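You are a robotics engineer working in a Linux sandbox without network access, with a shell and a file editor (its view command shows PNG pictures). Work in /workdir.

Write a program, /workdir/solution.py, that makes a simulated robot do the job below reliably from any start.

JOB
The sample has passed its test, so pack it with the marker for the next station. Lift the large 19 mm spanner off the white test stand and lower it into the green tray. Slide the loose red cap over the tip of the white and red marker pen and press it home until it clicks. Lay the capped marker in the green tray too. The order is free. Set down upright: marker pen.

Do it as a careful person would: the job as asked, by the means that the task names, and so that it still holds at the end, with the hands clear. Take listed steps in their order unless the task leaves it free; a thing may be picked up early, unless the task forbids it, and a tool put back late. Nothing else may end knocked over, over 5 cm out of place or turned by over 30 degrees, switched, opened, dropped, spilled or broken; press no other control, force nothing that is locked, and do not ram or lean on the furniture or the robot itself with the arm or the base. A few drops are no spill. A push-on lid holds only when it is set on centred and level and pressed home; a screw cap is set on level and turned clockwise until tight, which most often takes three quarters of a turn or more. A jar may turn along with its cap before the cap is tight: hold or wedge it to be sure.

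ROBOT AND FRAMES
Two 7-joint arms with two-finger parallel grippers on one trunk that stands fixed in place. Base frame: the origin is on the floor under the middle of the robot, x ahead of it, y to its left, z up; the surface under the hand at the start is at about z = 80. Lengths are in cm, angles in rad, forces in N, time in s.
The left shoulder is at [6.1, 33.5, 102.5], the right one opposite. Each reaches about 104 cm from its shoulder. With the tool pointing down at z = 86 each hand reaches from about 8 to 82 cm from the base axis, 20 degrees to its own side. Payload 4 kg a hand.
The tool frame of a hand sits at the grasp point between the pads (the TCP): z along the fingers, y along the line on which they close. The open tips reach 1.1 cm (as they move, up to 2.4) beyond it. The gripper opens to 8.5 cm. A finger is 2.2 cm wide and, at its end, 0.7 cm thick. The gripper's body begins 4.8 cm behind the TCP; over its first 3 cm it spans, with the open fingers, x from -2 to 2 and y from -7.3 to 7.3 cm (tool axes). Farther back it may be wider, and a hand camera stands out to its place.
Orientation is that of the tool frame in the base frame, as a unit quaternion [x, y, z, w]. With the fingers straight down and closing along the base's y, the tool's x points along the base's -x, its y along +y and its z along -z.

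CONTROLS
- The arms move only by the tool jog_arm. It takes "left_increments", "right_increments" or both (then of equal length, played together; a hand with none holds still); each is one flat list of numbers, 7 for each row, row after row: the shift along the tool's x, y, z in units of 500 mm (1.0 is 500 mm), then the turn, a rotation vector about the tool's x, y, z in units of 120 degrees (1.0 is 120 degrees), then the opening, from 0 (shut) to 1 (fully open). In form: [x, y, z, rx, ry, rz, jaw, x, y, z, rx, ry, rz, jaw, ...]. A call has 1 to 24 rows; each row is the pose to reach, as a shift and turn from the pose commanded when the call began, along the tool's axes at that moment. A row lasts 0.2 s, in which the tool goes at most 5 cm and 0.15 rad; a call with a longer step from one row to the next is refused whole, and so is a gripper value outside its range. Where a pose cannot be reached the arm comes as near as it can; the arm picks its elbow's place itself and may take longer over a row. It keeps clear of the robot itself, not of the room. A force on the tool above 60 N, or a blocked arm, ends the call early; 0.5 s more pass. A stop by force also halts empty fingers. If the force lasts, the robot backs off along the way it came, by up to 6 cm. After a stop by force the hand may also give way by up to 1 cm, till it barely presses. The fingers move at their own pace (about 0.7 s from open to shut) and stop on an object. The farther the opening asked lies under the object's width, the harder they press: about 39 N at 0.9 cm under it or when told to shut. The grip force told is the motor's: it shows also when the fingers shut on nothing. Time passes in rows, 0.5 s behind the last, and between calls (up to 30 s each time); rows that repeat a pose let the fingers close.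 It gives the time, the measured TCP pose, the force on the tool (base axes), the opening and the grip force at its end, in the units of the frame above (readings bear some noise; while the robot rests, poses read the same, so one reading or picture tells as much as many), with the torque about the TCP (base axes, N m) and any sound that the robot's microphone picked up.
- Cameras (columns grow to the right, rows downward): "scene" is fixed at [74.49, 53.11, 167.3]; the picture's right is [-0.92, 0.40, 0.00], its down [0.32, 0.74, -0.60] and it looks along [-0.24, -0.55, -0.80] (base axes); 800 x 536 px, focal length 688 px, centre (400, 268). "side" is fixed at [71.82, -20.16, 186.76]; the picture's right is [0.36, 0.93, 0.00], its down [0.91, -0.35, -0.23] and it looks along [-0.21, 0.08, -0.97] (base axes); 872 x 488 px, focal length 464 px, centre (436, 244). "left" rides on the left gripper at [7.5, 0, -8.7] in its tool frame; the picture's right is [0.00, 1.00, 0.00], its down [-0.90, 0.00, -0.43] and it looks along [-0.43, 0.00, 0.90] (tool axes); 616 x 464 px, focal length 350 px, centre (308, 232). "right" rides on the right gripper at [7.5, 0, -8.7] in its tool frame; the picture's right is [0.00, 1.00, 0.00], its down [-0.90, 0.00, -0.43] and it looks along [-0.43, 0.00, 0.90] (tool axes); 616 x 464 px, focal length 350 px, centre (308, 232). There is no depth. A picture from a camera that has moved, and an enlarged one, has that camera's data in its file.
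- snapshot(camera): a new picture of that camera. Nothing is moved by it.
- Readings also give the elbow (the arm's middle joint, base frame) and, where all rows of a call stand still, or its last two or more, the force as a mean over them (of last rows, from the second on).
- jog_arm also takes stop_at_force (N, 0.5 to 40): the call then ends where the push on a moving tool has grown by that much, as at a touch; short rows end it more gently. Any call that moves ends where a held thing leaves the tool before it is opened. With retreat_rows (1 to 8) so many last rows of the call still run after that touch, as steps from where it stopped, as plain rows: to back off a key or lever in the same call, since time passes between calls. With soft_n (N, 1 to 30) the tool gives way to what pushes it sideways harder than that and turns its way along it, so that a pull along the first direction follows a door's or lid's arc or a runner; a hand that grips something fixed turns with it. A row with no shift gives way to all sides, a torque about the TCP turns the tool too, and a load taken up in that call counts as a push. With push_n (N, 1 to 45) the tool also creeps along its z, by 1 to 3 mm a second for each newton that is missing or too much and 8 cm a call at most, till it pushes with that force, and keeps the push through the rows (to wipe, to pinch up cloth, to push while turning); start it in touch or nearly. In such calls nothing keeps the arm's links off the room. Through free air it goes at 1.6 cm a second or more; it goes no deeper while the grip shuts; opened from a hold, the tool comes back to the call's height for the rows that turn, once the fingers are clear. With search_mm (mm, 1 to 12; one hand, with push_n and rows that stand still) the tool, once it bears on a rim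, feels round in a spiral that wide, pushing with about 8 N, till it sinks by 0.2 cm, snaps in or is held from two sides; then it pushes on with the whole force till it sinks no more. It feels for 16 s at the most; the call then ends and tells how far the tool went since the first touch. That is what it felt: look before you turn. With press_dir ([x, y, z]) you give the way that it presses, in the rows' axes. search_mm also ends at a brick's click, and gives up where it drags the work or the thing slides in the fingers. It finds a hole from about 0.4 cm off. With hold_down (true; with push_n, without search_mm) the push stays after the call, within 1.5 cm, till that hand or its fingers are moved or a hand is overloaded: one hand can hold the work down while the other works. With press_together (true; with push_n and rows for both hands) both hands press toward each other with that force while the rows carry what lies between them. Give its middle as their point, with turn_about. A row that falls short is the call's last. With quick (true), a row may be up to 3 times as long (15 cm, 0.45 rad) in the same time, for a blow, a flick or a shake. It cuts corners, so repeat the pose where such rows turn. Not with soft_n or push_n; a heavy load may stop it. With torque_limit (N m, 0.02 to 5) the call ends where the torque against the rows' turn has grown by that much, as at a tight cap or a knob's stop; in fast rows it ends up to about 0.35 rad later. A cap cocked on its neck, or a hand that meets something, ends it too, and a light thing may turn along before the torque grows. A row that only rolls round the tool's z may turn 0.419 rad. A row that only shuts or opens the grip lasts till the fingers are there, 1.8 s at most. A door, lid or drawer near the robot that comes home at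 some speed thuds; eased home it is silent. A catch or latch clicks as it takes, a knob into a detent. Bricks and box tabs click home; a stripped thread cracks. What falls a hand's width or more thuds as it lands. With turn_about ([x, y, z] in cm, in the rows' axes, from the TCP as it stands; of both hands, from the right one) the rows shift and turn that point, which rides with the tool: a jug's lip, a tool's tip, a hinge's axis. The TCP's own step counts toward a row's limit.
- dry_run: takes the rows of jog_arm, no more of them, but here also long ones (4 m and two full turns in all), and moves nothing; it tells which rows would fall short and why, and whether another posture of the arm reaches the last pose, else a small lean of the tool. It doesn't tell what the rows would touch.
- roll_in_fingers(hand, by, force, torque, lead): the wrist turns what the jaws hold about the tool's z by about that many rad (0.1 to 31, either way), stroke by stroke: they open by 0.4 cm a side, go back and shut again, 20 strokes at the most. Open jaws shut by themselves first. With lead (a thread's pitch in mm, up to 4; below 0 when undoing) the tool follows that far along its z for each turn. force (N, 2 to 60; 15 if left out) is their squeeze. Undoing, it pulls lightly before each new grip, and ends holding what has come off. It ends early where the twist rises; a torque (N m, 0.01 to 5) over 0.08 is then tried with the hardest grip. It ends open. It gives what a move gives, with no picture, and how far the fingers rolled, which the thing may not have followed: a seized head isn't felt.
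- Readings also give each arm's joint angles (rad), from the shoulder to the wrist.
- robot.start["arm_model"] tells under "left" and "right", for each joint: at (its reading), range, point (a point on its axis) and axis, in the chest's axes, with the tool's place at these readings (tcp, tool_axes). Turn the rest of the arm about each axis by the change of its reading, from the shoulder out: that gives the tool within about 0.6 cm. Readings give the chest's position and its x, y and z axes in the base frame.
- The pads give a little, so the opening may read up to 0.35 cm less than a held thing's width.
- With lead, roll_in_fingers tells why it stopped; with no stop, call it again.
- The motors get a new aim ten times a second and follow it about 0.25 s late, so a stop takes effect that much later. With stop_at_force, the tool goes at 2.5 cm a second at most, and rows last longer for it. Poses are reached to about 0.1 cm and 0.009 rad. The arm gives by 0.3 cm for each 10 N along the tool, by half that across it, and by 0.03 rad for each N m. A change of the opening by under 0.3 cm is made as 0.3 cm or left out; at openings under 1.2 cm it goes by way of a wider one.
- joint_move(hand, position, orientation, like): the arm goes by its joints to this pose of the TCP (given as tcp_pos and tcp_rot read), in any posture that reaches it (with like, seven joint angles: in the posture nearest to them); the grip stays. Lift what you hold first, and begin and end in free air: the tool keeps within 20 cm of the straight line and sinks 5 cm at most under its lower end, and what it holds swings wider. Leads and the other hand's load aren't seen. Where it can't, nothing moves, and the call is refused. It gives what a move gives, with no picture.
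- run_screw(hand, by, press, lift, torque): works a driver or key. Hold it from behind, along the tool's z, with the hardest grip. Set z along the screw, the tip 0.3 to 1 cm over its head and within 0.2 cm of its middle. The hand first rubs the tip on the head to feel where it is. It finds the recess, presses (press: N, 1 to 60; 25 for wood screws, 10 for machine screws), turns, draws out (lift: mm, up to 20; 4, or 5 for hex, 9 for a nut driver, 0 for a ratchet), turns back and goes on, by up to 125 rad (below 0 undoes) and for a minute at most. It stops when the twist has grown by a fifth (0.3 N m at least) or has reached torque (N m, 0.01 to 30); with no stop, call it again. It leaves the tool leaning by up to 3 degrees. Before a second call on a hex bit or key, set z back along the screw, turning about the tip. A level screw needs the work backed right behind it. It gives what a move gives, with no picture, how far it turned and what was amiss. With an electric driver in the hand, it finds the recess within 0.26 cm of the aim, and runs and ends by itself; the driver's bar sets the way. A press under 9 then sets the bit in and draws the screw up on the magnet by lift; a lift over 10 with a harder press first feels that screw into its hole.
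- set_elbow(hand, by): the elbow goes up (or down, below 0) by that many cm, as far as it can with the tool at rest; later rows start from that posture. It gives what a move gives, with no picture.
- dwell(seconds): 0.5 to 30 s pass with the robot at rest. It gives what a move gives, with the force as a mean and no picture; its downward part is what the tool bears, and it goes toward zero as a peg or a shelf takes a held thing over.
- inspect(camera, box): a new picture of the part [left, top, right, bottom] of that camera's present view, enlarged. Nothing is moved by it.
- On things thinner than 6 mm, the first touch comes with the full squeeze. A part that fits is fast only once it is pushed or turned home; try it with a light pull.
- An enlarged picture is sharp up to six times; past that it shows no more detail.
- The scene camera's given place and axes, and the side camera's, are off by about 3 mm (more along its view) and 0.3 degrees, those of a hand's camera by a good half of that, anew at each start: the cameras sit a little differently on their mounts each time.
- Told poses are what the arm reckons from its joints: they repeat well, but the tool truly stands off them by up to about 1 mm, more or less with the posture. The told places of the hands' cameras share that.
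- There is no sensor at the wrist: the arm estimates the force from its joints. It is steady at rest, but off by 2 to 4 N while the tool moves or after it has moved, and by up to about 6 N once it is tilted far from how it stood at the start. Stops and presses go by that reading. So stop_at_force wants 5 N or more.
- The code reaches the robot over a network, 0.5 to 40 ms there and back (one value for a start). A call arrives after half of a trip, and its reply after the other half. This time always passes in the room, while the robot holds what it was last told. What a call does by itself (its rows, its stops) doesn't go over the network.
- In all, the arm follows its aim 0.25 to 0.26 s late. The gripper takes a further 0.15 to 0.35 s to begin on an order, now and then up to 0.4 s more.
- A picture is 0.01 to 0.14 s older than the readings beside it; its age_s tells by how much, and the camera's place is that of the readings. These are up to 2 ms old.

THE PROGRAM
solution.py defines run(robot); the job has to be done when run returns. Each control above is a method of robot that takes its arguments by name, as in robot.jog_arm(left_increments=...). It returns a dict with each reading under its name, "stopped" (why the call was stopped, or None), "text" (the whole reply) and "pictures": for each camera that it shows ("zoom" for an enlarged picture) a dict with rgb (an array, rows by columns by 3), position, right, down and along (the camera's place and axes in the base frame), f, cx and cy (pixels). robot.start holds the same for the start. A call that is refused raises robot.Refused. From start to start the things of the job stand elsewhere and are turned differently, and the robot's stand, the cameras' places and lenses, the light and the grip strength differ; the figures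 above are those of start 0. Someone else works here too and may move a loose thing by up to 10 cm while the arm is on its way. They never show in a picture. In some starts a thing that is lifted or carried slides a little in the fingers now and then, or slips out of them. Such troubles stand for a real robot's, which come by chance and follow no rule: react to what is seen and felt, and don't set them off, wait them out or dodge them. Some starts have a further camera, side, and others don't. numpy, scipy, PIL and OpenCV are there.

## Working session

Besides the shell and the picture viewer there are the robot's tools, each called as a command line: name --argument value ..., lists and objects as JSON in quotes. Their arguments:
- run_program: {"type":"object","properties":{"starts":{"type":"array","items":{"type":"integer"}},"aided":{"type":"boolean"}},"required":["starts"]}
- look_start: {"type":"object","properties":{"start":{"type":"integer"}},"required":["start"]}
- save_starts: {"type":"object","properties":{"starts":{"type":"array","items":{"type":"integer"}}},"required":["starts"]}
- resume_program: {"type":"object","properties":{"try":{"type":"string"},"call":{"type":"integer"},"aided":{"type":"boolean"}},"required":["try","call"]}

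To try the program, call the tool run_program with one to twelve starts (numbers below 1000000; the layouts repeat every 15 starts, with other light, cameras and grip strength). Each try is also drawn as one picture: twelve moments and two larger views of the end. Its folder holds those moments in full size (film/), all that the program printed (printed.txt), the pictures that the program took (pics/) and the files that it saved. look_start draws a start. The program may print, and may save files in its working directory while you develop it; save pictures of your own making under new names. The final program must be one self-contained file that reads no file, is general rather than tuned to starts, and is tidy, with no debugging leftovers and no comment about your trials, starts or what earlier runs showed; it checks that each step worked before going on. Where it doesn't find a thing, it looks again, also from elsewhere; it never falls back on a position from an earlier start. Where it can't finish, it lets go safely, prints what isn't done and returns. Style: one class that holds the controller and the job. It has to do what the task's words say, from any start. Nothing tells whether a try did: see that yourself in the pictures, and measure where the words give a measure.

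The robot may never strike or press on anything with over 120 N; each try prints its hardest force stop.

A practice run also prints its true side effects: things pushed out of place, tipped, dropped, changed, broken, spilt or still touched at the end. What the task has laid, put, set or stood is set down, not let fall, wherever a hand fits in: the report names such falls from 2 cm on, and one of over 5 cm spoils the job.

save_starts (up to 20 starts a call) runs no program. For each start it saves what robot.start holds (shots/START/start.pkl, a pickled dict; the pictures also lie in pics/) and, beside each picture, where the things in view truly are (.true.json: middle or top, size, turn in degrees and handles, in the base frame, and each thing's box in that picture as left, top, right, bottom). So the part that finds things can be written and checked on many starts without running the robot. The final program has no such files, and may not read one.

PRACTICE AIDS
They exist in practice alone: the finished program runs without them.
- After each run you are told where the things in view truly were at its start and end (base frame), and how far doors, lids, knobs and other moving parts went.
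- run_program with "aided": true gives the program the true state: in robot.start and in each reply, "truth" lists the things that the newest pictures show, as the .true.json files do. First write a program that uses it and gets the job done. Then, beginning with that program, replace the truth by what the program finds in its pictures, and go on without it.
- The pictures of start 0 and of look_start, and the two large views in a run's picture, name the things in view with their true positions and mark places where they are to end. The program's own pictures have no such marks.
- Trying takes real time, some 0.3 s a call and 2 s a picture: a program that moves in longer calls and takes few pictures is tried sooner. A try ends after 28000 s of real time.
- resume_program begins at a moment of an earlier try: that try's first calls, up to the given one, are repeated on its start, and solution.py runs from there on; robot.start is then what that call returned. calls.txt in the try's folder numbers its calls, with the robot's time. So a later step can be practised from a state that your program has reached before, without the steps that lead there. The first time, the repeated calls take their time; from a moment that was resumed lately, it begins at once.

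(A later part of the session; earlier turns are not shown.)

```bash
cd /workdir; sed -n 1,520p src/b_job.py
```

```text
class Packer:
    """The controller and the job. A step that doesn't work out raises RuntimeError."""

    def __init__(self, robot):
        self.robot = robot
        self.now = robot.start
        self.opening = {hand: min(self.now[hand + "_width"], OPEN) for hand in SIDE}
        self.shoulder = {
            hand: self.now["chest position"]
            + np.dot(self.now["arm_model"][hand]["point"][1], self.now["chest axes"]) for hand in SIDE}
        self.first_pictures = {name: prepared(p) for name, p in self.now["pictures"].items()}
        self.first_tools = {hand: self.tool(hand) for hand in SIDE}
        self.held = dict.fromkeys(SIDE)     # hand -> the name of what it holds
        self.grip = {}                      # hand -> that thing's pose in the tool's frame
        self.rests = {}                     # name -> pose, of the things whose place is known
        self.lost = {}                      # name -> where it was last, of the others
        self.missing = []                   # a name for each search that was in vain
        self.set_down = set()               # what was set down by hand, rather than let fall
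        self.failed = []                    # poses, of tools and things, that didn't work out
        self.capped = False
        self.clicked = False
        self.face_down = False              # whether the spanner was last seen upside down
        self.pad = None                     # the top of the test stand's pad
        self.bare = None                    # map of the bare bench
        self.front = None                   # x of its front edge
        self.field = None                   # distances to the things that stand on it

    # ---- Moving ----

    def tool(self, hand):
        turn = Rotation.from_quat(self.now[hand + "_tcp_rot"]).as_rotvec()
        return pose(self.now[hand + "_tcp_pos"], turn)

    def held_pose(self, hand):
        return self.tool(hand) @ self.grip[hand]

    def load(self, hand, tools):
        """Points of the held thing, for each pose of the tool."""
        return carried(tools @ self.grip[hand], thing_balls(self.held[hand])[:, :3])

    def rows(self, hand, path):
        steps = inv(self.tool(hand)) @ np.array(path)
        turns = Rotation.from_matrix(steps[:, :3, :3]).as_rotvec()
        for before, turn in zip(turns, turns[1:]):
            if norm(turn - before) > np.pi:     # keep counting past a half turn
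                turn -= 2 * np.pi * unit(turn)
        jaws = np.full((len(steps), 1), self.opening[hand] / OPEN)
        rows = np.hstack([steps[:, :3, 3] / 50, turns / np.radians(120), jaws])
        return {hand + "_increments": rows.ravel().tolist()}

    def jog(self, hand, path, **options):
        """Play a path, a pose a row. Returns why it was stopped, if it was."""
        for first in range(0, len(path), 22):
            rows = path[first:first + 22]
            self.now = self.robot.jog_arm(**self.rows(hand, rows), **options)
            heard = "".join(self.now["text"].split("heard")[1:])
            self.clicked |= "snap" in heard or "click" in heard
            self.check_holds()
            if self.now["stopped"]:
                return self.now["stopped"]
            distance, angle = gap_between(self.tool(hand), rows[-1])
            if "out of reach" in self.now["text"] and (distance > 0.7 or angle > 3):
                return "out of reach"
        return None

    def check_holds(self):
        for hand, name in self.held.items():
            if name and self.now[hand + "_width"] < 0.8:
                self.held[hand] = None
                self.lost[name] = self.held_pose(hand)[:3, 3]
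                raise RuntimeError(f"the {name} slipped out of the {hand} hand")

    def follow(self, hand, path):
        """Play a path; if it is stopped, come a little way back along it."""
        passed = np.vstack([[self.tool(hand)], path])
        trouble = self.jog(hand, path)
        if trouble:
            reached = np.argmin(np.add(*gap_between(self.tool(hand), passed)))
            self.jog(hand, self.line(hand, self.tool(hand), passed[max(reached - 3, 0)], 1.2))
            raise RuntimeError(f"the {hand} arm didn't get there ({trouble})")

    def posture(self, hand, tools):
        """With the elbow up: the arm's stretch, the wrist's bend, roll and lift, the upper arm's lean."""
        arm = backed(tools, HAND)[..., :3, 3] - self.shoulder[hand]
        stretch, line = norm(arm, axis=-1, keepdims=True), unit(arm)
        cosine = np.clip((FOREARM ** 2 + stretch ** 2 - UPPER_ARM ** 2) / (2 * FOREARM * stretch), -1, 1)
        up, sine = unit(Z - line * line[..., 2:]), np.sqrt(1 - cosine ** 2)
        forearm = line * cosine - up * sine
        x, y, z = np.einsum("...ji,...j->i...", tools[..., :3, :3], forearm)
        lift = (tools[..., :3, 2] * (line * sine + up * cosine)).sum(axis=-1)
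        lean = ((arm - FOREARM * forearm) * unit(line * (1, 1, 0))).sum(axis=-1) / UPPER_ARM
        return stretch[..., 0], np.arccos(np.clip(z, -1, 1)), -SIDE[hand] * np.arctan2(y, x), lift, lean

    def strain(self, hand, tools):
        """A cost that grows toward the limits of the arm, and as its wrist comes near the bench."""
        stretch, bend, roll, lift, lean = self.posture(hand, tools)
        excess = [(stretch - 66) / 7, (40 - stretch) / 5, (bend - 1.75) / 0.3, (0.45 - bend) / 0.25,
                  (abs(roll) - 1.6) / 1.5, (abs(roll) - 2.3) / 0.35, (lift - 0.3) / 0.2, (0.3 - lean) / 0.2,
                  (BENCH + 15 - backed(tools, HAND)[..., 2, 3]) / 3]
        beyond = (stretch > 71.8) | (bend > 2.0) | (abs(roll) > 2.85)
        return (np.maximum(excess, 0) ** 2).sum(axis=0) + BARRED * beyond

    def line(self, hand, start, end, pace):
        """Poses along a straight line; the hand rolls the way round that its wrist allows."""
        lean = swing(start[:3, 2], end[:3, 2])
        rest = inv(pose(turn=lean) @ start) @ end
        short = np.arctan2(rest[1, 0], rest[0, 0])
        unturned = gap_between(start, self.tool(hand))[1] < 5
        wrist = self.now[hand + "_joint angles"][6] if unturned else self.posture(hand, start)[2]
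        paths = []
        for roll in (short, short - np.copysign(2 * np.pi, short)):
            turn = np.hypot(norm(lean), roll)
            count = max(norm(end[:3, 3] - start[:3, 3]) / pace, turn / min(pace / 20, 0.125))
            shares = np.linspace(0, 1, int(count) + 2)[1:, None]
            paths.append(pose(turn=shares * lean) @ start @ pose(turn=shares * roll * Z))
            paths[-1][:, :3, 3] = start[:3, 3] + shares * (end - start)[:3, 3]
            if abs(roll) < 0.3 or abs(np.unwrap([wrist, *self.posture(hand, paths[-1])[2]])[-1]) < np.pi + 0.01:
                return paths[-1]
        return paths[0]

    def move(self, hand, goal, pace=1.2):
        self.follow(hand, self.line(hand, self.tool(hand), goal, pace))

    def feel(self, hand, goal, pace=0.5):
        """Move straight toward the goal until something is touched. Returns the way left."""
        for _ in range(3):
            start = self.tool(hand)
            if not self.jog(hand, self.line(hand, start, goal, pace), stop_at_force=6):
                return 0.0
            rest = gap_between(self.tool(hand), goal)[0]
            if rest < 1 or gap_between(start, self.tool(hand))[0] < 0.6:
                break
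        return rest

    def set_opening(self, hand, opening):
        self.opening[hand] = opening
        self.jog(hand, [self.tool(hand)])

    # ---- Keeping clear ----

    def tray_depth(self, points):
        """How far inside the tray's inner walls points are, seen from above."""
        if "tray" not in self.rests:
            return np.full(points.shape[:-1], -99.0)
        local = carried(inv(self.rests["tray"]), points)
        return (TRAY[:2] - TRAY_WALL - abs(local[..., :2])).min(axis=-1)

    def room(self, points):
        """The distance from points to what stands fixed on the bench."""
        if self.field is None:
            return np.full(points.shape[:-1], 99.0)
        cells = np.moveaxis(points - (*AREA[0], BENCH + 0.5), -1, 0)
        room = ndimage.map_coordinates(self.field, cells, order=1, mode="nearest")
        return np.maximum(room, self.tray_depth(points) + 1)

    def loose_balls(self, without=None):
        return [moved(thing, thing_balls(name))
                for name, thing in self.rests.items() if name in LYING and name != without]

    def balls(self, hand, opening=None):
        """The hand and what it holds as balls in the tool's frame."""
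        balls = hand_balls(opening or max(self.opening[hand], self.now[hand + "_width"]))
        if self.held[hand]:
            balls = np.vstack([balls, moved(self.grip[hand], thing_balls(self.held[hand]))])
        return balls

    def clearance(self, points, without=None, others=()):
        """The distance from points to all that is on the bench, but for one thing, and to other balls."""
        wall = np.hypot(abs(self.tray_depth(points) + TRAY_WALL / 2) - TRAY_WALL / 2,
                        np.maximum(points[..., 2] - BENCH - TRAY[2], 0))
        room = np.min([wall, self.room(points), points[..., 1] - RIGHTMOST], axis=0)
        others = [*others, *self.loose_balls(without)]
        if self.pad is not None:
            others.append(STAND + (*self.pad, 0))
        for balls in others:
            gaps = cdist(points.reshape(-1, 3), balls[:, :3]) - balls[:, 3]
            room = np.minimum(room, gaps.min(axis=1).reshape(room.shape))
        return room

    def crowding(self, hand, tools, opening=None, target=None, low=False, alone=False):
        """By how much the hand at each pose lacks its margin to the things round it.

        The target is not kept clear of, nor is the other arm if alone; low lets the hand
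        come down to the bench.
        """
        balls, mate = self.balls(hand, opening), OTHER[hand]
        points = carried(tools, balls[:, :3])
        wrist = backed(self.tool(mate), HAND)[:3, 3]
        arm = [moved(self.tool(mate), self.balls(mate)) + (0, 0, 0, 1),
               np.linspace((*wrist, 8), (*self.now[mate + "_elbow"], 8), 5)]
        room = np.minimum(self.clearance(points, target, () if alone else arm),
                          points[..., 2] - BENCH + low * MARGIN)
        return np.maximum(MARGIN - (room - balls[:, 3]).min(axis=-1), 0)

    def ways(self, hand, goal):
        """Paths up, over and down to the goal; they may swerve, and turn and raise a long load on the way."""
        def through(*poses):
            return np.vstack([self.line(hand, a, b, pace) for a, b in zip(poses, poses[1:])])

        start = self.tool(hand)
        pace = 2.0 if self.held[hand] else 3.2
        twists, arches = ((0, 20, -20, 40, -40), (0, 6)) if self.held[hand] == "spanner" else ([0], [0])
        for rise in (0, 2, 4, 6, 8, 11, 14, 18, 23):
            height = min(start[2, 3], goal[2, 3]) + rise
            first, last = (raised(end, max(height - end[2, 3], 0)) for end in (start, goal))
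            up, over, down = through(start, first), through(first, last), through(last, goal)
            yield np.vstack([up, over, down])
            thirds = over[[len(over) // 4, len(over) * 2 // 3]]
            aside = np.cross((last - first)[:3, 3], Z)
            for swerve, twist, arch in product((0, 0.12, -0.12, 0.25, -0.25), twists, arches):
                if (swerve or twist or arch) and len(over) > 3:
                    bends = turned(Z, twist) @ thirds
                    bends[:, :3, 3] = thirds[:, :3, 3] + swerve * aside + arch * Z
                    yield np.vstack([up, through(first, *bends, last), down])
            if not self.held[hand] and rise in (0, 11):
                yield np.vstack([up, through(first, self.home(hand), goal)])

    def hazard(self, hand, path):
        """A cost for carrying a load high, near the bench's edge or over things it could sag or fall on."""
        load = self.load(hand, path)
        below = load * (1, 1, 0) + (BENCH + 8) * Z
        over_things = np.maximum(8 - self.room(below).min(axis=1), 1.5 * self.near("pen", below, 4))
        by_edge = np.maximum(self.front + 8 - load[..., 0].mean(axis=1), 0)
        costs = 0.04 * np.maximum(over_things, 0) ** 2 + 0.05 * by_edge
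        if self.held[hand] == "spanner":
            sagged = load - norm(load - carried(path, PINCH[None]), axis=-1, keepdims=True) / 4 * Z
            room = np.minimum(self.clearance(sagged), sagged[..., 2] - self.ground(load))
            costs += 0.3 * np.maximum(1.5 - room.min(axis=1), 0) ** 2
        return 0.15 * load[..., 2].max() + costs.sum()

    def home(self, hand):
        return pose((50, 26 * SIDE[hand], BENCH + 30)) @ turned(X, 180)

    def route(self, hand, goal, onward=(), careful=True):
        """The best path to the goal that the arm can follow; careful ones touch nothing."""
        ends = np.array([self.tool(hand), goal])
        at_ends = self.crowding(hand, ends)
        options = []
        for path in self.ways(hand, goal):
            places = path[:, :3, 3]
            crowding = self.crowding(hand, path)
            allowed = ((cdist(places, ends[:, :3, 3]) < 8) * at_ends).max(axis=1) + 0.2
            if careful and (crowding > np.maximum(allowed, MARGIN - 0.3)).any():
                continue
            cost = (3 * (crowding ** 2).sum() + 3 * (self.strain(hand, path) >= BARRED).sum()
                    + 0.03 * norm(np.diff(places, axis=0), axis=1).sum())
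            if self.held[hand]:
                cost += self.hazard(hand, path)
            options.append((cost, path))
        options.sort(key=lambda option: option[0])
        for _, path in options[:2] + options[4:12:6]:
            picks = np.unique(np.linspace(0, len(path) - 1, 23).round().astype(int))
            if "short" not in self.robot.dry_run(**self.rows(hand, [*path[picks], *onward]))["text"]:
                return path
        return None

    def untwist(self, hand):
        """Take a twisted arm high over the bench and into a plain posture. Returns whether it moved."""
        joints = abs(np.array(self.now[hand + "_joint angles"]))
        if joints[[0, 2, 4, 6]].max() < (1.8 if self.held[hand] else 0.8):
            return False
        home, tool = self.home(hand), self.tool(hand)
        shift = (home - tool)[:3, 3]
        for aloft in (pose(shift) @ tool, raised(tool, max(shift[2], 0))):
            path = self.route(hand, aloft)
            if path is not None:
                self.follow(hand, path)
                with suppress(self.robot.Refused):
                    self.now = self.robot.joint_move(
                        hand=hand, position=home[:3, 3].tolist(), like=PLAIN_POSTURE,
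                        orientation=Rotation.from_matrix(home[:3, :3]).as_quat().tolist())
                self.check_holds()
                return True
        return False

    def go(self, hand, goal):
        path = self.route(hand, goal)
        if path is None and self.untwist(hand):
            path = self.route(hand, goal)
        if path is None and not self.held[hand]:
            path = self.route(hand, goal, careful=False)
        if path is None:
            raise RuntimeError(f"the {hand} hand has no free way")
        self.follow(hand, path)

    def misgiving(self, tools):
        """A cost for being like poses that didn't work out."""
        gaps = [gap_between(failed, tools) for failed in self.failed]
        return sum(4 * np.exp(-(distance / 2) ** 2 - (angle / 15) ** 2) for distance, angle in gaps)

    def approach(self, hand, tools, standoffs, costs, limit=25, **clearance):
        """Go to the standoff of the best of these poses. Returns its index, or None if none is good."""
        distance, angle = gap_between(self.tool(hand), standoffs)
        costs = (costs + self.strain(hand, tools) + self.strain(hand, standoffs) / 3
                 + self.misgiving(tools) + distance / 200 + angle / 400)
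        best = np.argsort(costs)[:1500]
        for share, weight in ((0, 2), (0.3, 1), (0.6, 1), (1, 1)):
            passing = tools[best] + share * (standoffs[best] - tools[best])
            costs[best] += weight * self.crowding(hand, passing, low=True, **clearance) ** 2
        best = best[np.argsort(costs[best])]
        best = best[costs[best] <= limit]
        best = [best[rank] for rank in (0, 1, 4, 12, 30, 70) if rank < len(best)]
        for last_try in (False, True):
            for index in best:
                path = self.route(hand, standoffs[index], [tools[index]])
                if path is not None:
                    self.follow(hand, path)
                    return index
            if last_try or not (best and self.untwist(hand)):
                return None

    def make_way(self, hand, point):
        """Take a hand out of the way of the other one, which is to work at the point."""
        if not self.held[hand]:
            self.park(hand)
        elif SIDE[hand] * (self.tool(hand)[1, 3] - point[1]) < 17:
            ahead, aside, up = np.array(list(product((7, 11, 15), (19, 23, 28), (6, 9, 13, 19)))).T
            tools = np.tile(self.tool(hand), (len(up), 1, 1))
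            tools[:, :3, 3] = np.column_stack([self.front + ahead, point[1] + SIDE[hand] * aside, BENCH + up])
            self.approach(hand, tools, tools, up / 6 + abs(ahead - 12) / 8 + abs(aside - 23) / 8)

    # ---- Looking ----

    def camera(self, hand):
        """The present place and lens of a hand's camera."""
        first = self.first_pictures[hand]
        change = self.tool(hand) @ inv(self.first_tools[hand])
        return dict(first, position=carried(change, first["position"][None])[0],
                    axes=change[:3, :3] @ first["axes"])

    def snapshot(self, camera):
        return prepared(self.robot.snapshot(camera=camera)["pictures"][camera])

    def look(self, point, radius, hands=SIDE):
        """Pictures of the point's surroundings from each hand's camera that has it in view."""
        pictures = []
        for hand in hands:
            camera = self.camera(hand)
            if not in_view(camera, point):
                continue
            size, pixel = camera["rgb"].shape[1::-1], project(camera, point)
            half = radius * camera["f"] / norm(point - camera["position"])
            if half > size[1] / 2.5:
                pictures.append(self.snapshot(hand))
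            else:
                box = np.clip([pixel - half, pixel + half], 0, size).astype(int).ravel().tolist()
                pictures.append(prepared(self.robot.inspect(camera=hand, box=box)["pictures"]["zoom"]))
        return pictures

    def aiming(self, hand, eye, target):
        """The tool's pose at which its camera looks from the eye at the target."""
        along = unit(np.subtract(target, eye))
        right = unit(np.cross(along, Z + unit((eye - self.shoulder[hand]) * (1, 1, 0))))
        first = self.first_pictures[hand]
        wanted, known = pose(eye), pose(first["position"])
        wanted[:3, :3] = np.column_stack([right, np.cross(along, right), along])
        known[:3, :3] = first["axes"]
        return wanted @ inv(known) @ self.first_tools[hand]

    def take_post(self, hand, eye, target):
        """Bring an empty hand's camera to a lookout given for the left side."""
        mirror = (1, SIDE[hand], 1)
        goal = self.aiming(hand, np.multiply(eye, mirror), np.multiply((*target, BENCH), mirror))
        if gap_between(self.tool(hand), goal)[0] > 1:
            self.opening[hand] = OPEN
            self.go(hand, goal)

    def park(self, hand):
        if not self.held[hand]:
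            self.take_post(hand, *PARKING)

    def watch(self, hand, point, distances=(33, 42, 52, 62), leans=(10, 22, 35, 50), sides=range(0, 360, 30),
              unlike=()):
        """Point an empty hand's camera at the point: near, steeply, and unlike these pictures."""
        distance, lean, side = np.array(list(product(distances, leans, sides))).T
        eyes = point + distance[:, None] * (turned(Z, side) @ turned(Y, lean))[:, :3, 2]
        tools = np.array([self.aiming(hand, eye, point) for eye in eyes])
        crossed = np.maximum(24 - SIDE[hand] * (eyes[:, 1] - self.tool(OTHER[hand])[1, 3]), 0)
        costs = distance / 20 + lean / 40 + crossed / 3
        for picture in unlike:
            costs += np.maximum(0.5 - norm(unit(eyes - point) - unit(picture["position"] - point), axis=1), 0) * 30
        self.opening[hand] = OPEN
        return self.approach(hand, tools, tools, costs) is not None

    def sweep(self, posts):
        """Pictures from the empty hands at each of these lookouts and from their parking places."""
        pictures = []
        for hand in SIDE:
            if not self.held[hand]:
                for eye, target in (*posts, PARKING):
                    self.attempt(self.take_post, hand, eye, target)
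                    pictures.append(self.snapshot(hand))
        return pictures

    def ground(self, points):
        """The height of the highest known surface below each point."""
        depth = self.tray_depth(points)
        level = BENCH + TRAY_FLOOR * (depth > 0)
        off = 0 if self.pad is None else norm((points - self.pad)[..., :2], axis=-1)
        for top, over in ((PLATE_TOP, off < 12), (PAD_TOP, off < PAD_RADIUS + 1.3),
                          (BENCH + TRAY[2], abs(depth + TRAY_WALL / 2) < 0.8)):
            level[over & (points[..., 2] > top - 0.5)] = top
        return level

    def covered(self, points):
        """Which points lie on the bench under something."""
        return (self.room(points) < 0) & (points[..., 2] < BENCH + 2.5)

    def can_rest(self, name, poses):
        """At which poses the thing is on the bench, not inside anything and, if tilted, borne by something."""
        points = carried(poses, thing_balls(name)[:, :3])
        buried = self.room(points) < -0.3
        in_plate = (self.room(points * (1, 1, 0)) < -1.2) & (abs(points[..., 2] - PLATE_TOP + 1) < 0.8)
        aloft = points[..., 2] > points[..., 2].min(axis=1, keepdims=True) + 0.7
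        touching = (self.clearance(points, name) < 2.2) | (points[..., 2] - self.ground(points) < 0.9)
        borne = (aloft & touching).any(axis=1) & (buried.mean(axis=1) < 0.3) & (in_plate.sum(axis=1) < 2)
        on_bench = (poses[:, 0, 3] > self.front - 2) | (self.tray_depth(poses[:, :3, 3]) > 0)
        return on_bench & np.where(propped(poses), borne, buried.mean(axis=1) < 0.7)

    def refined(self, name, guess, pictures):
        """The resting pose near a guess that fits the pictures best, and how well it does."""
        if name == "tray":
            found = fit(name, guess, pictures, (2.5, 2.5, 0, 0, 0, 8), 2.0)
            return found, match(name, found[None], pictures, 0.5)[0]
        points = carried(guess, thing_balls(name)[:, :3])
        low = points[points[:, 2].argmin()]
        height = self.ground(low[None] if abs(guess[2, 0]) > 0.01 else points).max() + LYING[name]
        guess = raised(guess, height - low[2])
        frame = pose((*low[:2], height) if propped(guess) else guess[:3, 3],
                     np.arctan2(-guess[0, 1], guess[1, 1]) * Z)
        spread = (0.4, 0.4, 0, 0, 4 * propped(guess), 0 if stands(guess) else 8 if name == "cap" else 3)
        found = fit(name, guess, pictures, spread, frame=frame, covered=self.covered)
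        score = match(name, found[None], pictures, 0.15, covered=self.covered)[0]
        if propped(guess):
            rise = np.sign(guess[2, 0]) * found[2, 0] * np.ptp(thing_balls(name)[:, 0])
            score *= 0.85 * (rise > 1.2 and self.can_rest(name, found[None])[0])
        return found, score

    def candidates(self, name, pictures, area):
        """The few most likely poses, each unlike the others, of the thing in the area.

        As heights are unknown, a small thing must be wholly in view, and mostly in two pictures.
        """
        poses = np.array(guesses(name, pictures, area)).reshape(-1, 4, 4)
        if name != "tray":
            views = sum(in_view(picture, carried(poses, thing_balls(name)[:, :3])) for picture in pictures)
            poses = poses[(views > 0).all(axis=1) & ((views > 1).mean(axis=1) > 0.4)]
            poses = poses[~propped(poses) if self.field is None else self.can_rest(name, poses)]
        slack = 2.0 if name == "tray" else 0.35
        scores = [match(name, poses[i:i + 2000], pictures, slack, covered=self.covered)
                  for i in range(0, len(poses), 2000)]
        poses = poses[np.argsort(-np.concatenate([[], *scores]))]
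        chosen = []
        for rest in (poses[~propped(poses)], poses[propped(poses)]):
            for _ in range(4):
                if len(rest):
                    chosen.append(rest[0])
                    distance, angle = gap_between(rest[0], rest)
                    rest = rest[(distance > 1.2) | (angle > 12)]
        return chosen

    def search(self, name, pictures, area=AREA):
        """Note where the pictures show the thing at rest: where it was, or else in the area.

        Returns whether they do.
        """
        def likelihood(found):
            unseen = self.covered(carried(found[0], OUTLINES[name][0])).mean()
            return found[1] * (1.3 - unseen) / (8 + self.misgiving(found[0]))

        best, score, known = None, 0, self.rests.pop(name, None)
        if known is not None:
            self.lost[name] = known[:3, 3]
            if pictures:
                best, score = self.refined(name, known, pictures)
        if len(pictures) > (name != "tray") and score < 1.4 * SEEN[name]:
            fits = [self.refined(name, guess, pictures) for guess in self.candidates(name, pictures, area)]
            other, other_score = max(fits, key=likelihood, default=(None, 0))
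            if score < max(SEEN[name], 0.75 * other_score):
                best, score = other, other_score
        if score >= SEEN[name]:
            self.rests[name] = best
        return name in self.rests

    def look_for(self, name, pictures=None):
        """Search round the place where the thing was last. Returns whether it is there."""
        point = self.rests[name][:3, 3] if name in self.rests else self.lost[name]
        area = point[:2] + np.array([[-25], [25]])
        return self.search(name, pictures or self.look(point, 20), area)

    def find(self, name):
        """Make sure that the thing's place is known, looking from elsewhere if need be."""
        if name in self.rests:
            return
        if name in self.lost:
            point = self.lost[name] = np.append(self.lost[name][:2], BENCH + 2)
            for hand in sorted(SIDE, key=lambda hand: -SIDE[hand] * point[1]):
                if not self.held[hand]:
                    if name != "tray":
                        self.make_way(OTHER[hand], point)
                    pictures = []
                    while len(pictures) < 3 and self.watch(hand, point, (38, 46, 56), unlike=pictures):
                        pictures.append(self.snapshot(hand))
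                    if self.look_for(name, pictures):
                        return
        for posts in (POSTS[:1], POSTS[1:]):
            if self.search(name, self.sweep(posts)):
                return
        self.missing.append(name)
        raise RuntimeError(f"the {name} wasn't found")

    def find_mouth(self, hand):
        """Look along the lying cap to tell its open end from its closed one."""
        cap = self.rests["cap"]
        heading = np.degrees(np.arctan2(cap[1, 0], cap[0, 0]))
        sides = heading + np.add.outer((0, 180), (0, -15, 15, -30, 30)).ravel()
        if not self.watch(hand, cap[:3, 3], (22, 28, 36, 46), (45, 55), sides):
            raise RuntimeError("the cap's ends can't be seen")
```

```bash
cd /workdir; sed -n 521,1045p src/b_job.py
```

```text
        pictures = self.look(cap[:3, 3], 6, [hand])
        if not self.look_for("cap", pictures):
            raise RuntimeError("the cap isn't where it was")
        cap = self.rests["cap"]
        if not stands(cap):
            if (pictures[0]["position"] - cap[:3, 3]) @ cap[:3, 0] > 0:
                cap = cap @ turned(Z, 180)
            self.rests["cap"] = cap if hollowness(cap, pictures[0]) > 0.25 else cap @ turned(Z, 180)

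    def slid(self, hand, pictures, up_to=np.inf):
        """The pose that the held thing has slid to between the pads, or None if it isn't seen."""
        name, guess, across = self.held[hand], self.held_pose(hand), self.tool(hand)[:3, 1]
        pads = guess @ pose(carried(inv(self.grip[hand]), PINCH[None])[0, 0] * X)
        pads[:3, 1:3] = np.column_stack([across, np.cross(pads[:3, 0], across)])
        fits = np.array([fit(name, pads @ turned(Y, pivot) @ inv(pads) @ guess, pictures,
                             (size, 0.1, 0.6 * size, 0, 8 * size, 0.4), size / 2, pads, up_to=up_to)
                         for size, pivot in ((0.25, 0), (0.7, 0), (0.45, 12), (0.45, -12), (1.4, 0))])
        between = norm(carried(inv(fits) @ self.tool(hand), PINCH[None])[:, 0, 1:], axis=1) < 1.5
        likely = between * (1 - (gap_between(guess, fits)[1] / 50) ** 2)
        scores = likely * match(name, fits, pictures, 0.1, up_to)
        return fits[np.argmax(scores > 0.9 * scores.max())] if scores.max() > 0.7 * SEEN[name] else None

    def note_grip(self, hand, thing):
        """Note the held thing's pose, brought into the plane midway between the pads."""
        grip = inv(self.tool(hand)) @ thing
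        grip[:3, :3] = pose(turn=swing(grip[:3, 0], unit(grip[:3, 0] * (1, 0, 1))))[:3, :3] @ grip[:3, :3]
        grip[1, 3] = 0
        if self.held[hand] in ROUND:
            grip[:3, 1] = -np.copysign(Y, grip[0, 0])
            grip[:3, 2] = np.cross(grip[:3, 0], grip[:3, 1])
        self.grip[hand] = grip

    def look_in_hand(self, hand, pictures=None):
        """Measure the held thing's pose anew. Returns whether it is seen."""
        thing = self.slid(hand, pictures or [self.snapshot(hand)])
        if thing is not None:
            self.note_grip(hand, thing)
        return thing is not None

    def survey(self):
        """Find the things of the job and map what else stands on the bench."""
        pictures = [self.first_pictures[hand] for hand in SIDE] + self.sweep(POSTS[:1])
        for name in ("tray", "cap", "marker", "spanner"):
            if not self.search(name, pictures):
                self.attempt(self.find, name)
        spanner = self.rests.get("spanner")
        if spanner is not None and spanner[2, 3] > PLATE_TOP:
            self.pad = np.append(spanner[:2, 3] + BALANCE * spanner[:2, 0], PAD_TOP)
        self.map_bench(pictures + [self.snapshot(name) for name in self.first_pictures if name not in SIDE])

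    def map_bench(self, pictures):
        """Carve away all the space through which the bare bench or the tray is seen."""
        cells = level_grid(1.0, BENCH)[:, :, 0]
        small = np.vstack(self.loose_balls("spanner") or [(55, 0, BENCH)])[:, :2]
        off = cdist(cells.reshape(-1, 3)[:, :2], small).min(axis=1).reshape(cells.shape[:2])
        seeds = off < 4
        for _ in range(2):
            masks = [bare_pixels(picture, cells[seeds]) for picture in pictures]
            self.bare = seen_through(pictures, masks, cells) | (off < 2.5)
            self.front = cells[np.argmax(self.bare.sum(axis=1) > 15), 0, 0]
            by_tray = (abs(self.tray_depth(cells) + 7) < 4) & (abs(cells[..., 0] - self.front - 10) < 7)
            seeds = ndimage.binary_erosion(self.bare) | by_tray
        if "tray" in self.rests:
            masks = [mask | tray_pixels(picture, self.rests["tray"]) for picture, mask in zip(pictures, masks)]
        voxels = level_grid(1.0, BENCH + np.arange(CLUTTER) + 0.5)
        filled = np.cumprod(~seen_through(pictures, masks, voxels), axis=2).astype(bool)
        filled[~filled[:, :, 2] | (off < 2.5) | (cells[..., 0] < self.front + 2)] = False
        filled[self.tray_depth(cells) > -2] = False
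        if self.pad is not None:
            by_spanner = (abs(carried(inv(self.rests["spanner"]), cells)[..., :2]) < (17, 8)).all(axis=-1)
            filled[by_spanner, int(PLATE_TOP - BENCH - 1):] = False
        self.bare = ndimage.binary_closing(self.bare, iterations=2) & ~filled[:, :, 0]
        self.bare |= (self.tray_depth(cells) > -2) & (cells[..., 0] >= self.front)
        filled = np.pad(filled, ((0, 0), (0, 0), (0, 15)))
        outside, inside = ndimage.distance_transform_edt(~filled), ndimage.distance_transform_edt(filled)
        self.field = outside - inside + filled - 0.5

    def open_bench(self):
        """A map of how far each place on the bench is from its edge and from anything on it."""
        cells = level_grid(1.0, BENCH)[:, :, 0]
        free = self.bare & (self.tray_depth(cells) < -1)
        for balls in self.loose_balls():
            free &= (cdist(cells.reshape(-1, 3)[:, :2], balls[:, :2]).min(axis=1) > 1.5).reshape(free.shape)
        return cells, ndimage.distance_transform_edt(free)

    # ---- Picking up and setting down ----

    def grasps(self, name):
        """Tool poses from which the resting thing can be gripped, and what speaks against each."""
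        thing = self.rests[name]
        down = turned(X, 180)
        if stands(thing):
            heading, lean = np.array(list(product(range(0, 360, 15), range(-45, 46, 5)))).T
            tools = thing @ pose((ROUND[name][-1][1] - 1.3, 0, 0)) @ turned(Y, 90) @ turned(Z, heading)
            return backed(tools @ turned(Y, lean) @ down, 1.1), ((lean - 15) / 16) ** 2
        stations, best_station, best_lean, heading_costs = LYING_GRASPS[name]
        station, flipped, lean, roll = np.array(list(product(
            stations, (0, 1), range(-45, 46, 5), range(-32, 33, 8)))).T
        tools = (thing @ pose(np.outer(station, X)) @ turned(X, roll) @ turned(Y, lean)
                 @ turned(Z, 180 * flipped) @ down)
        # The tips go as far past the thing's axis as the ground below allows.
        deeper = 0.7 * propped(thing)
        headroom = np.minimum(tools[:, 2, 3] - self.ground(tools[:, :3, 3]), 1.7 + deeper) - 0.1
        tilt = abs(tools[:, 2, :3])
        past = np.minimum((headroom - 1.1 * tilt[:, 0] - 1.6 * tilt[:, 1]) / tilt[:, 2], 1.2 + deeper)
        bite = past + 0.55 * np.tan(np.radians(abs(lean)))
        costs = (((station - best_station) / 3) ** 2 + ((lean - best_lean) / 22) ** 2 + (roll / 16) ** 2
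                 + (np.maximum(0.6 - bite, 0) / 0.3) ** 2 + np.take(heading_costs, flipped.astype(int)))
        return tools @ pose(np.outer(past - finger_tip(1.7), Z)), costs

    def close_in(self, hand, name, grasp, looks):
        """Come down to just over the thing, with up to two looks. Returns the grasp, or None if it moved."""
        for look, standoff in enumerate((STANDOFF, 4.5)):
            if look:
                self.opening[hand] = 4.0
                self.move(hand, backed(grasp, standoff))
            if look < looks:
                before = self.rests[name]
                if not self.search(name, self.look(before[:3, 3], 20, [hand])):
                    return None
                distance, angle = gap_between(before, self.rests[name])
                if distance > 1.2 or angle > 8:
                    return None
                grasp = self.rests[name] @ inv(before) @ grasp
        return grasp

    def pick(self, hand, name, limit=25):
        """Lift a thing. Returns False if this hand has no good way to grip it."""
        if self.held[hand] and not self.put(hand):
            raise RuntimeError(f"the {hand} hand isn't free")
        if self.now[hand + "_joint angles"][5] < 0:     # a wrist that is bent backward has little play
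            self.untwist(hand)
        for looks in (2, 2, 2, 1, 1, 0):
            self.find(name)
            self.make_way(OTHER[hand], self.rests[name][:3, 3])
            if name == "cap" and hand == "left" and not stands(self.rests[name]):
                self.find_mouth(hand)
            tools, costs = self.grasps(name)
            self.opening[hand] = 6.5
            index = self.approach(hand, tools, backed(tools, STANDOFF), costs, limit, opening=3.0, target=name)
            if index is None:
                return False
            grasp = self.close_in(hand, name, tools[index], looks)
            if grasp is not None:
                break
            self.move(hand, backed(tools[index], STANDOFF))
        thing = self.rests.pop(name)
        self.lost[name] = thing[:3, 3]
        self.set_down.discard(name)
        self.failed += [thing, grasp]
        crowding = self.crowding(hand, grasp[None], 4.0, name, low=True)[0]
        self.opening[hand] = max(4.0 - 2 * crowding, 2.6)
        self.move(hand, backed(grasp, 4.5))
        rest = self.feel(hand, grasp)
        if rest > 0.7:
            raise RuntimeError(f"the fingers met something on their way to the {name}")
        self.move(hand, backed(grasp, rest + 0.15 * (rest > 0)))
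        self.seize(hand, name, thing)
        del self.failed[-2:]
        self.lift(hand)
        return True

    def seize(self, hand, name, thing):
        """Shut the fingers on the thing at this pose."""
        opening = self.opening[hand]
        self.set_opening(hand, 0.0)
        if not 1.0 < self.now[hand + "_width"] < 2.3:
            self.set_opening(hand, opening)
            raise RuntimeError(f"the {hand} hand didn't get hold of the {name}")
        self.held[hand] = name
        self.note_grip(hand, thing)

    def lift(self, hand):
        """Raise the gripped thing, after drawing it out from under whatever may overhang it."""
        way, heading = np.array(list(product(range(9), range(0, 360, 15)))).T
        tools = pose(way[:, None] * turned(Z, heading)[:, :3, 0] + 0.3 * Z) @ self.tool(hand)
        load = self.load(hand, tools)
        room = self.room(load).min(axis=1)
        if room[0] < 0.8 and load[0, :, 2].max() < BENCH + 2:
            costs = way / 4 + 2 * np.maximum(2 - room, 0) ** 2 + self.crowding(hand, tools, low=True) ** 2
            self.feel(hand, tools[costs.argmin()])
        level, rise = load[0, :, 2].min(), 2.5
        for _ in range(3):
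            self.move(hand, raised(self.tool(hand), rise), 0.6)
            if self.held[hand] != "spanner" or level < PLATE_TOP or not self.look_in_hand(hand):
                break
            # An end that has sagged must come free of the test stand as well.
            rise = min(level + 2.2 - self.load(hand, self.tool(hand))[:, 2].min(), 3)
            if rise < 1:
                break

    def let_go(self, hand, way=6):
        self.held[hand] = None
        self.set_opening(hand, 4.0)
        self.move(hand, backed(self.tool(hand), way))

    def bench_spots(self, hand):
        """Poses for the held thing on the open bench within reach of both hands, with costs."""
        name = self.held[hand]
        cells, free = self.open_bench()
        places = cells[::2, ::2][free[::2, ::2] > 2.5]
        along_fingers = -self.grip[hand][2, 0]
        if name in ("cap", "pen") and along_fingers > (0.8 if name == "cap" else 0.3):
            rest = pose((0, 0, -ROUND[name][0][0])) @ turned(Y, -90)
        else:
            rest = pose((0, 0, LYING[name]))
        spots = (pose(places)[:, None] @ turned(Z, np.arange(0, 360, 15)) @ rest).reshape(-1, 4, 4)
        under = carried(spots, thing_balls(name)[:, :3])[..., :2] - AREA[0]
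        room = ndimage.map_coordinates(free, np.moveaxis(under, -1, 0), order=1).min(axis=1)
        far = [np.maximum(norm((spots[:, :3, 3] - shoulder)[:, :2], axis=1) - 63, 0) / 4
               for shoulder in self.shoulder.values()]
        return spots, np.maximum(6 - room, 0) ** 2 / 8 + BARRED * (room < 1) + np.square(far).sum(axis=0)

    def near(self, name, points, distance):
        """By how much each set of points comes nearer than that to a thing, seen from above."""
        if name not in self.rests:
            return 0
        balls = moved(self.rests[name], thing_balls(name))
        gaps = norm(points[..., None, :2] - balls[:, :2], axis=-1) - balls[:, 3]
        return np.maximum(distance - gaps.min(axis=(-2, -1)), 0)

    def tray_spots(self, hand):
        """Poses in the tray, with costs: the pen upright in a corner, the spanner across it."""
        floor = raised(self.rests["tray"], TRAY_FLOOR)
        if self.held[hand] == "pen":
            corners = np.array(list(product((-1, 1), (-1, 1), [0]))) * (TRAY - 3.8)
            spots = floor @ pose(corners)[:, None] @ turned(Z, np.arange(0, 360, 15)) @ turned(Y, -90)
            spots = raised(spots.reshape(-1, 4, 4), -ROUND["pen"][0][0])
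            overhang = np.maximum(self.front + 2 - spots[:, 0, 3], 0)
            aside = (spots[:, 1, 3] - floor[1, 3]) / 30
            return spots, 1 - aside + 2 * overhang + self.near("spanner", spots[:, None, :3, 3], 4) ** 2
        spots = floor @ turned(Z, np.arange(0, 360, 2)) @ pose((-0.2, 0, LYING["spanner"]))
        points = carried(spots, OUTLINES["spanner"][0])
        room = self.tray_depth(points).min(axis=1)
        return spots, 6 * (room.max() - room) + BARRED * (room < 0.8) + self.near("pen", points, 5) ** 2

    def put(self, hand, in_tray=False, limit=25):
        """Set the held thing down. Returns False if this hand can't reach a good place for it."""
        name, mate = self.held[hand], OTHER[hand]
        hover = TRAY[2] + 2.5 if in_tray else 3.5
        for looks in range(4):
            if in_tray:
                self.find("tray")
            before = self.tool(hand)
            spots, costs = self.tray_spots(hand) if in_tray else self.bench_spots(hand)
            tools = spots @ inv(self.grip[hand])
            if name == "spanner":       # turning it takes much room
                costs += (gap_between(before, tools)[1] / 55) ** 2
            index = self.approach(hand, tools, raised(tools, hover), costs + 1 + tools[:, 2, 2], limit + looks)
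            if index is None:
                return False
            if looks and gap_between(before, self.tool(hand))[0] < 2.5:
                break
            if in_tray and not self.held[mate]:
                self.watch(mate, self.rests["tray"][:3, 3] + 4 * Z)
            pictures = self.look(self.held_pose(hand)[:3, 3], 26 if in_tray else 17)
            if name != "cap":
                self.look_in_hand(hand, pictures)
            tray = self.rests.get("tray")
            if in_tray and self.look_for("tray", pictures):
                # Half hidden by the arm, it shows whether it has moved rather than exactly where it is.
                distance, angle = gap_between(tray, self.rests.pop("tray"))
                if distance < 2 and angle < 5:
                    self.rests["tray"] = tray
        # Fingers that reach past the thing touch down before it does.
        balls = moved(tools[index], self.balls(hand))
        goal = raised(tools[index], BENCH + in_tray * TRAY_FLOOR - (balls[:, 2] - balls[:, 3]).min())
        if self.feel(hand, raised(goal, 1.5)) > 0.3 or self.feel(hand, raised(goal, -2), 0.15) > 3.2:
            self.failed.append(tools[index])
            self.move(hand, raised(goal, hover))
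            if in_tray:
                self.rests.pop("tray", None)
            raise RuntimeError(f"the {name} met something on its way down")
        if not stands(spots[index]):
            self.move(hand, raised(self.tool(hand), 0.2))
        self.rests[name] = spots[index]
        self.set_down.add(name)
        self.let_go(hand, STANDOFF if in_tray else 6)
        if in_tray:
            self.look_for(name)
        return True

    def lower(self, hand):
        """Set the held thing down on whatever is below it."""
        self.feel(hand, raised(self.tool(hand), BENCH - self.tool(hand)[2, 3]))
        self.lost[self.held[hand]] = self.held_pose(hand)[:3, 3]
        self.let_go(hand)

    def fetch(self, hand, name):
        """Get a thing into a hand; the other hand brings it nearer if need be."""
        mate = OTHER[hand]
        if self.held[hand] == name or self.held[mate] != name and self.pick(hand, name):
            return
        brought = (self.held[mate] == name or self.pick(mate, name)) and self.put(mate)
        if not (brought and self.pick(hand, name)):
            raise RuntimeError(f"the {name} is out of reach")

    # ---- Working with both hands ----

    def workplaces(self):
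        """A few places on the open bench between the arms, the best first, each with its worth."""
        cells, free = self.open_bench()
        worth = np.minimum(free, 11) - 0.15 * norm(cells[..., :2] - (55, 0), axis=-1)
        for _ in range(4):
            best = np.unravel_index(worth.argmax(), worth.shape)
            yield cells[best], worth[best]
            worth[norm(cells - cells[best], axis=-1) < 5] = -BARRED

    def turn_spanner_over(self):
        """Pass the spanner from the left hand to the right one, which grips it from its other face."""
        self.fetch("left", "spanner")
        self.park("right")
        place, _ = next(self.workplaces())
        height, heading, dip, roll = np.array(list(product(
            (13, 16, 19, 22), range(-30, 31, 15), range(0, 31, 10), range(0, 360, 15)))).T
        tools = pose(place + np.outer(height, Z)) @ turned(Z, heading) @ turned(X, 90 + dip) @ turned(Z, roll)
        station, lean, flipped = np.array(list(product((-4.5, 4.5), range(-40, 41, 10), (0, 180)))).T
        grasps = pose(np.outer(station, X)) @ turned(Y, lean) @ turned(Z, flipped) @ pose(-1.2 * Z)
        grasps = pose(inv(self.grip["left"])[0, 3] * X) @ grasps
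        taking = tools[:, None] @ self.grip["left"] @ grasps
        costs = (2 * self.strain("right", taking) + 4 * (1 + taking[..., 2, 2]) + (lean / 30) ** 2).min(axis=1)
        if self.approach("left", tools, tools, costs + height / 6 - dip / 15) is None:
            raise RuntimeError("there is no room for turning the spanner over")
        self.look_in_hand("left", self.look(self.held_pose("left")[:3, 3], 17))
        spanner = self.held_pose("left")
        grasps = spanner @ grasps
        self.opening["right"] = 5.0
        index = self.approach("right", grasps, backed(grasps, STANDOFF), (lean / 30) ** 2, alone=True)
        if index is None or self.feel("right", grasps[index]) > 0.7:
            raise RuntimeError("the right hand doesn't get at the spanner")
        self.seize("right", "spanner", spanner @ turned(X, 180))
        self.let_go("left", STANDOFF)
        self.park("left")

    def meeting(self):
        """A pose for the marker low over the open bench, and the cap's roll about it."""
        rolls = turned(X, np.arange(0, 360, 15))
        marker_tool, cap_tool = inv(self.grip["right"]), pose((CAP_HOME, 0, 0)) @ inv(self.grip["left"])
        # Cameras at right angles see the joint best, and the hands must not meet.
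        right = moved(marker_tool, hand_balls(4.0))
        lefts = [moved(tool, hand_balls(1.8)) for tool in rolls @ cap_tool]
        gaps = np.array([(cdist(right[:, :3], left[:, :3]) - right[:, 3:] - left[:, 3]).min() for left in lefts])
        pairs = 6 * rolls[:, 1, 1] ** 2 + 3 * np.maximum(2 - gaps, 0) ** 2
        steps = np.arange(len(rolls))
        stroke = pose(np.outer((0, 3.5, 7), X))[:, None]
        options = []
        for (place, worth), height, heading, rise in product(
                self.workplaces(), (7, 9, 12), range(60, 121, 15), (20, 35, 45, 55)):
            markers = pose(place + height * Z) @ turned(Z, heading) @ turned(Y, -rise) @ pose(-3 * X) @ rolls
            costs = {}
            for hand, tools in (("right", markers[None] @ marker_tool), ("left", markers @ stroke @ cap_tool)):
                crossed = np.maximum(18 - SIDE[hand] * (backed(tools, HAND)[..., 1, 3] - place[1]), 0) / 8
                costs[hand] = (self.strain(hand, tools) + 2 * (1 + tools[..., 2, 2]) ** 2 + crossed ** 2
                               + 30 * self.crowding(hand, tools, alone=True) ** 2 + self.misgiving(tools)
                               + self.crowding(hand, raised(tools, -2), alone=True) ** 2).max(axis=0)
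            total = costs["right"][:, None] + costs["left"][(steps[:, None] + steps) % len(rolls)] + pairs
            roll, apart = np.unravel_index(total.argmin(), total.shape)
            options.append((total.min() + height / 6 - worth / 3, markers[roll], rolls[apart]))
        return min(options, key=lambda option: option[0])[1:]

    def cap_goal(self, roll, along):
        """The left tool's pose that puts the cap on the marker's axis, so far along it."""
        return self.held_pose("right") @ roll @ pose((along, 0, 0)) @ inv(self.grip["left"])

    def cap_on_marker(self):
        """The cap's pose in the marker's frame."""
        return inv(self.held_pose("right")) @ self.held_pose("left")

    def sight_joint(self):
        """Let each hand's camera measure, against its own part, how the other part sits in its pads."""
        span = {"left": CAP_FRONT, "right": np.inf}
        for hand in ("right", "left"):
            mate, pictures = OTHER[hand], [self.snapshot(hand)]
            own, other = self.held_pose(hand), self.held_pose(mate)
            found = fit(self.held[hand], own, pictures, (0.4, 0.2, 0, 0, 0, 0), 0.25, up_to=span[hand])
            along, aside, _ = (inv(own) @ found)[:3, 3]
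            seen = self.slid(mate, pictures, span[mate])
            if seen is None:
                return False
            seen = pose(-aside * own[:3, 1]) @ seen
            if hand == "right":
                self.note_grip(hand, own @ pose(along * X))
            else:
                seen = seen @ pose((inv(seen) @ other)[0, 3] * X)
            self.note_grip(mate, seen)
        return True

    def align(self, roll):
        """Bring the cap's mouth just before the nib, on the marker's axis. Returns whether it is there."""
        for gap in (2.2, 1.3, 1.3, 1.3, 1.3, 1.3):
            self.move("left", self.cap_goal(roll, CAP_AT_NIB + gap))
            if self.sight_joint():
                cap = self.cap_on_marker()
                offset = norm((cap[:3, 3] + ROUND["cap"][0][0] * cap[:3, 0])[1:])
                if gap < 2 and offset < 0.15 and norm(cap[1:3, 0]) < np.radians(3):
                    self.move("left", self.cap_goal(roll, CAP_AT_NIB + 0.5))
                    return True
        return False

    def cap_marker(self):
        marker, roll = self.meeting()
        self.make_way("left", marker[:3, 3] - 8 * Y)
        self.failed.append(marker @ inv(self.grip["right"]))
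        self.go("right", self.failed[-1])
        self.look_in_hand("right")
        self.go("left", self.cap_goal(roll, CAP_AT_NIB + 4))
        self.clicked = False
        for tries in range(4):
            if not self.align(roll) and tries < 2:
                continue
            self.feel("left", self.cap_goal(roll, CAP_HOME - 0.3), 0.25)
            push = dict(push_n=18 + 4 * tries, press_dir=(-self.grip["left"][:3, 0]).tolist())
            short = self.cap_on_marker()[0, 3] - CAP_HOME
            if short < 1:
                self.jog("left", [self.tool("left")] * 10, **push)
            elif tries and short < 2.5:
                self.jog("left", [self.tool("left")] * 10, search_mm=3, **push)
            if self.clicked:
                break
            self.move("left", self.cap_goal(roll, CAP_AT_NIB + 3))
            self.look_in_hand("right")
        else:
            self.put("left")
            raise RuntimeError("the cap doesn't click home")
        self.capped = True
        self.held["left"] = "pen"
        self.grip["left"] = self.grip["left"] @ pose((-CAP_HOME, 0, 0))
        self.let_go("right")
        self.look_in_hand("left")
        self.park("right")

    # ---- The job ----

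    def packed(self, name):
        if name not in self.set_down or name not in self.rests:
            return False
        thing = self.rests[name]
        points = carried(thing, thing_balls(name)[:, :3])
        settled = stands(thing) if name == "pen" else points[:, 2].max() < BENCH + 2.5
        return settled and self.tray_depth(points).min() > -0.3

    def pack_pen(self):
        if not self.capped:
            self.fetch("left", "cap")
            self.fetch("right", "marker")
            self.fetch("left", "cap")
            if all(self.held.values()):
                self.cap_marker()
        if self.capped:
            self.fetch("left", "pen")
            if not (self.put("left", True) or self.put("left")):
                raise RuntimeError("there is no place for the marker")

    def pack_spanner(self):
        if "spanner" not in self.held.values():
            self.find("spanner")
            on_stand = self.rests["spanner"][2, 3] > PLATE_TOP
            if not (self.pick("left", "spanner", 5 if on_stand else 25) or self.pick("right", "spanner")
                    or self.pick("left", "spanner")):
                raise RuntimeError("the spanner is out of reach")
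        hand = "left" if self.held["left"] == "spanner" else "right"
        if not (self.put(hand, True, 25 if hand == "left" else 6) or self.put(hand)):
            raise RuntimeError("there is no place for the spanner")

    def check_tray(self):
        """See where the tray, the pen and the spanner are now, and which face of the spanner is up."""
        self.find("tray")
        self.park("right")
        middle = self.rests["tray"][:3, 3] + 4 * Z
        if not self.held["left"]:
            self.watch("left", middle, (42, 52))
        pictures = self.look(middle, 22)
        for name in ("tray", "pen", "spanner"):
            if name in self.rests and not self.look_for(name, pictures):
                self.find(name)
        if pictures and self.packed("spanner"):
            up, down = match("jaw", self.rests["spanner"] @ turned(X, (0, 180)), pictures)
            self.face_down = down > up + 0.08

    def attempt(self, step, *arguments):
        """Do a step; if it fails, tell why and draw the empty hands back."""
        try:
            step(*arguments)
        except (RuntimeError, self.robot.Refused) as trouble:
            print(f"Setback: {trouble}.")
            if step != self.draw_back:
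                self.attempt(self.draw_back)

    def draw_back(self):
        for hand in SIDE:
            if not self.held[hand] and self.tool(hand)[2, 3] < BENCH + 8:
                self.move(hand, backed(self.tool(hand), 6))

    def empty_hands(self):
        for hand in SIDE:
            for step in (self.put, self.put, self.put, self.lower):
                if self.held[hand]:
                    self.attempt(step, hand)

    def work(self):
        self.survey()
        for _ in range(4):
            if self.face_down:
                self.face_down = False
                self.attempt(self.turn_spanner_over)
            for step, name, *parts in ((self.pack_pen, "pen", "cap", "marker"), (self.pack_spanner, "spanner")):
                for _ in range(6):
                    if not self.packed(name) and max(map(self.missing.count, (name, *parts, "tray"))) < 2:
                        self.attempt(step)
                self.empty_hands()
            self.attempt(self.check_tray)
            if self.packed("pen") and self.packed("spanner") and not self.face_down:
                break
        for hand in SIDE:
            self.attempt(self.park, hand)
        undone = [text for text, done in (("the cap is not on the marker", self.capped),
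                                          ("the marker does not stand in the tray", self.packed("pen")),
                                          ("the spanner does not lie in the tray", self.packed("spanner")),
                                          ("the spanner is upside down", not self.face_down))
                  if not done]
        print("Not done: " + "; ".join(undone) + "." if undone else "Done.")


def run(robot):
    Packer(robot).work()
```

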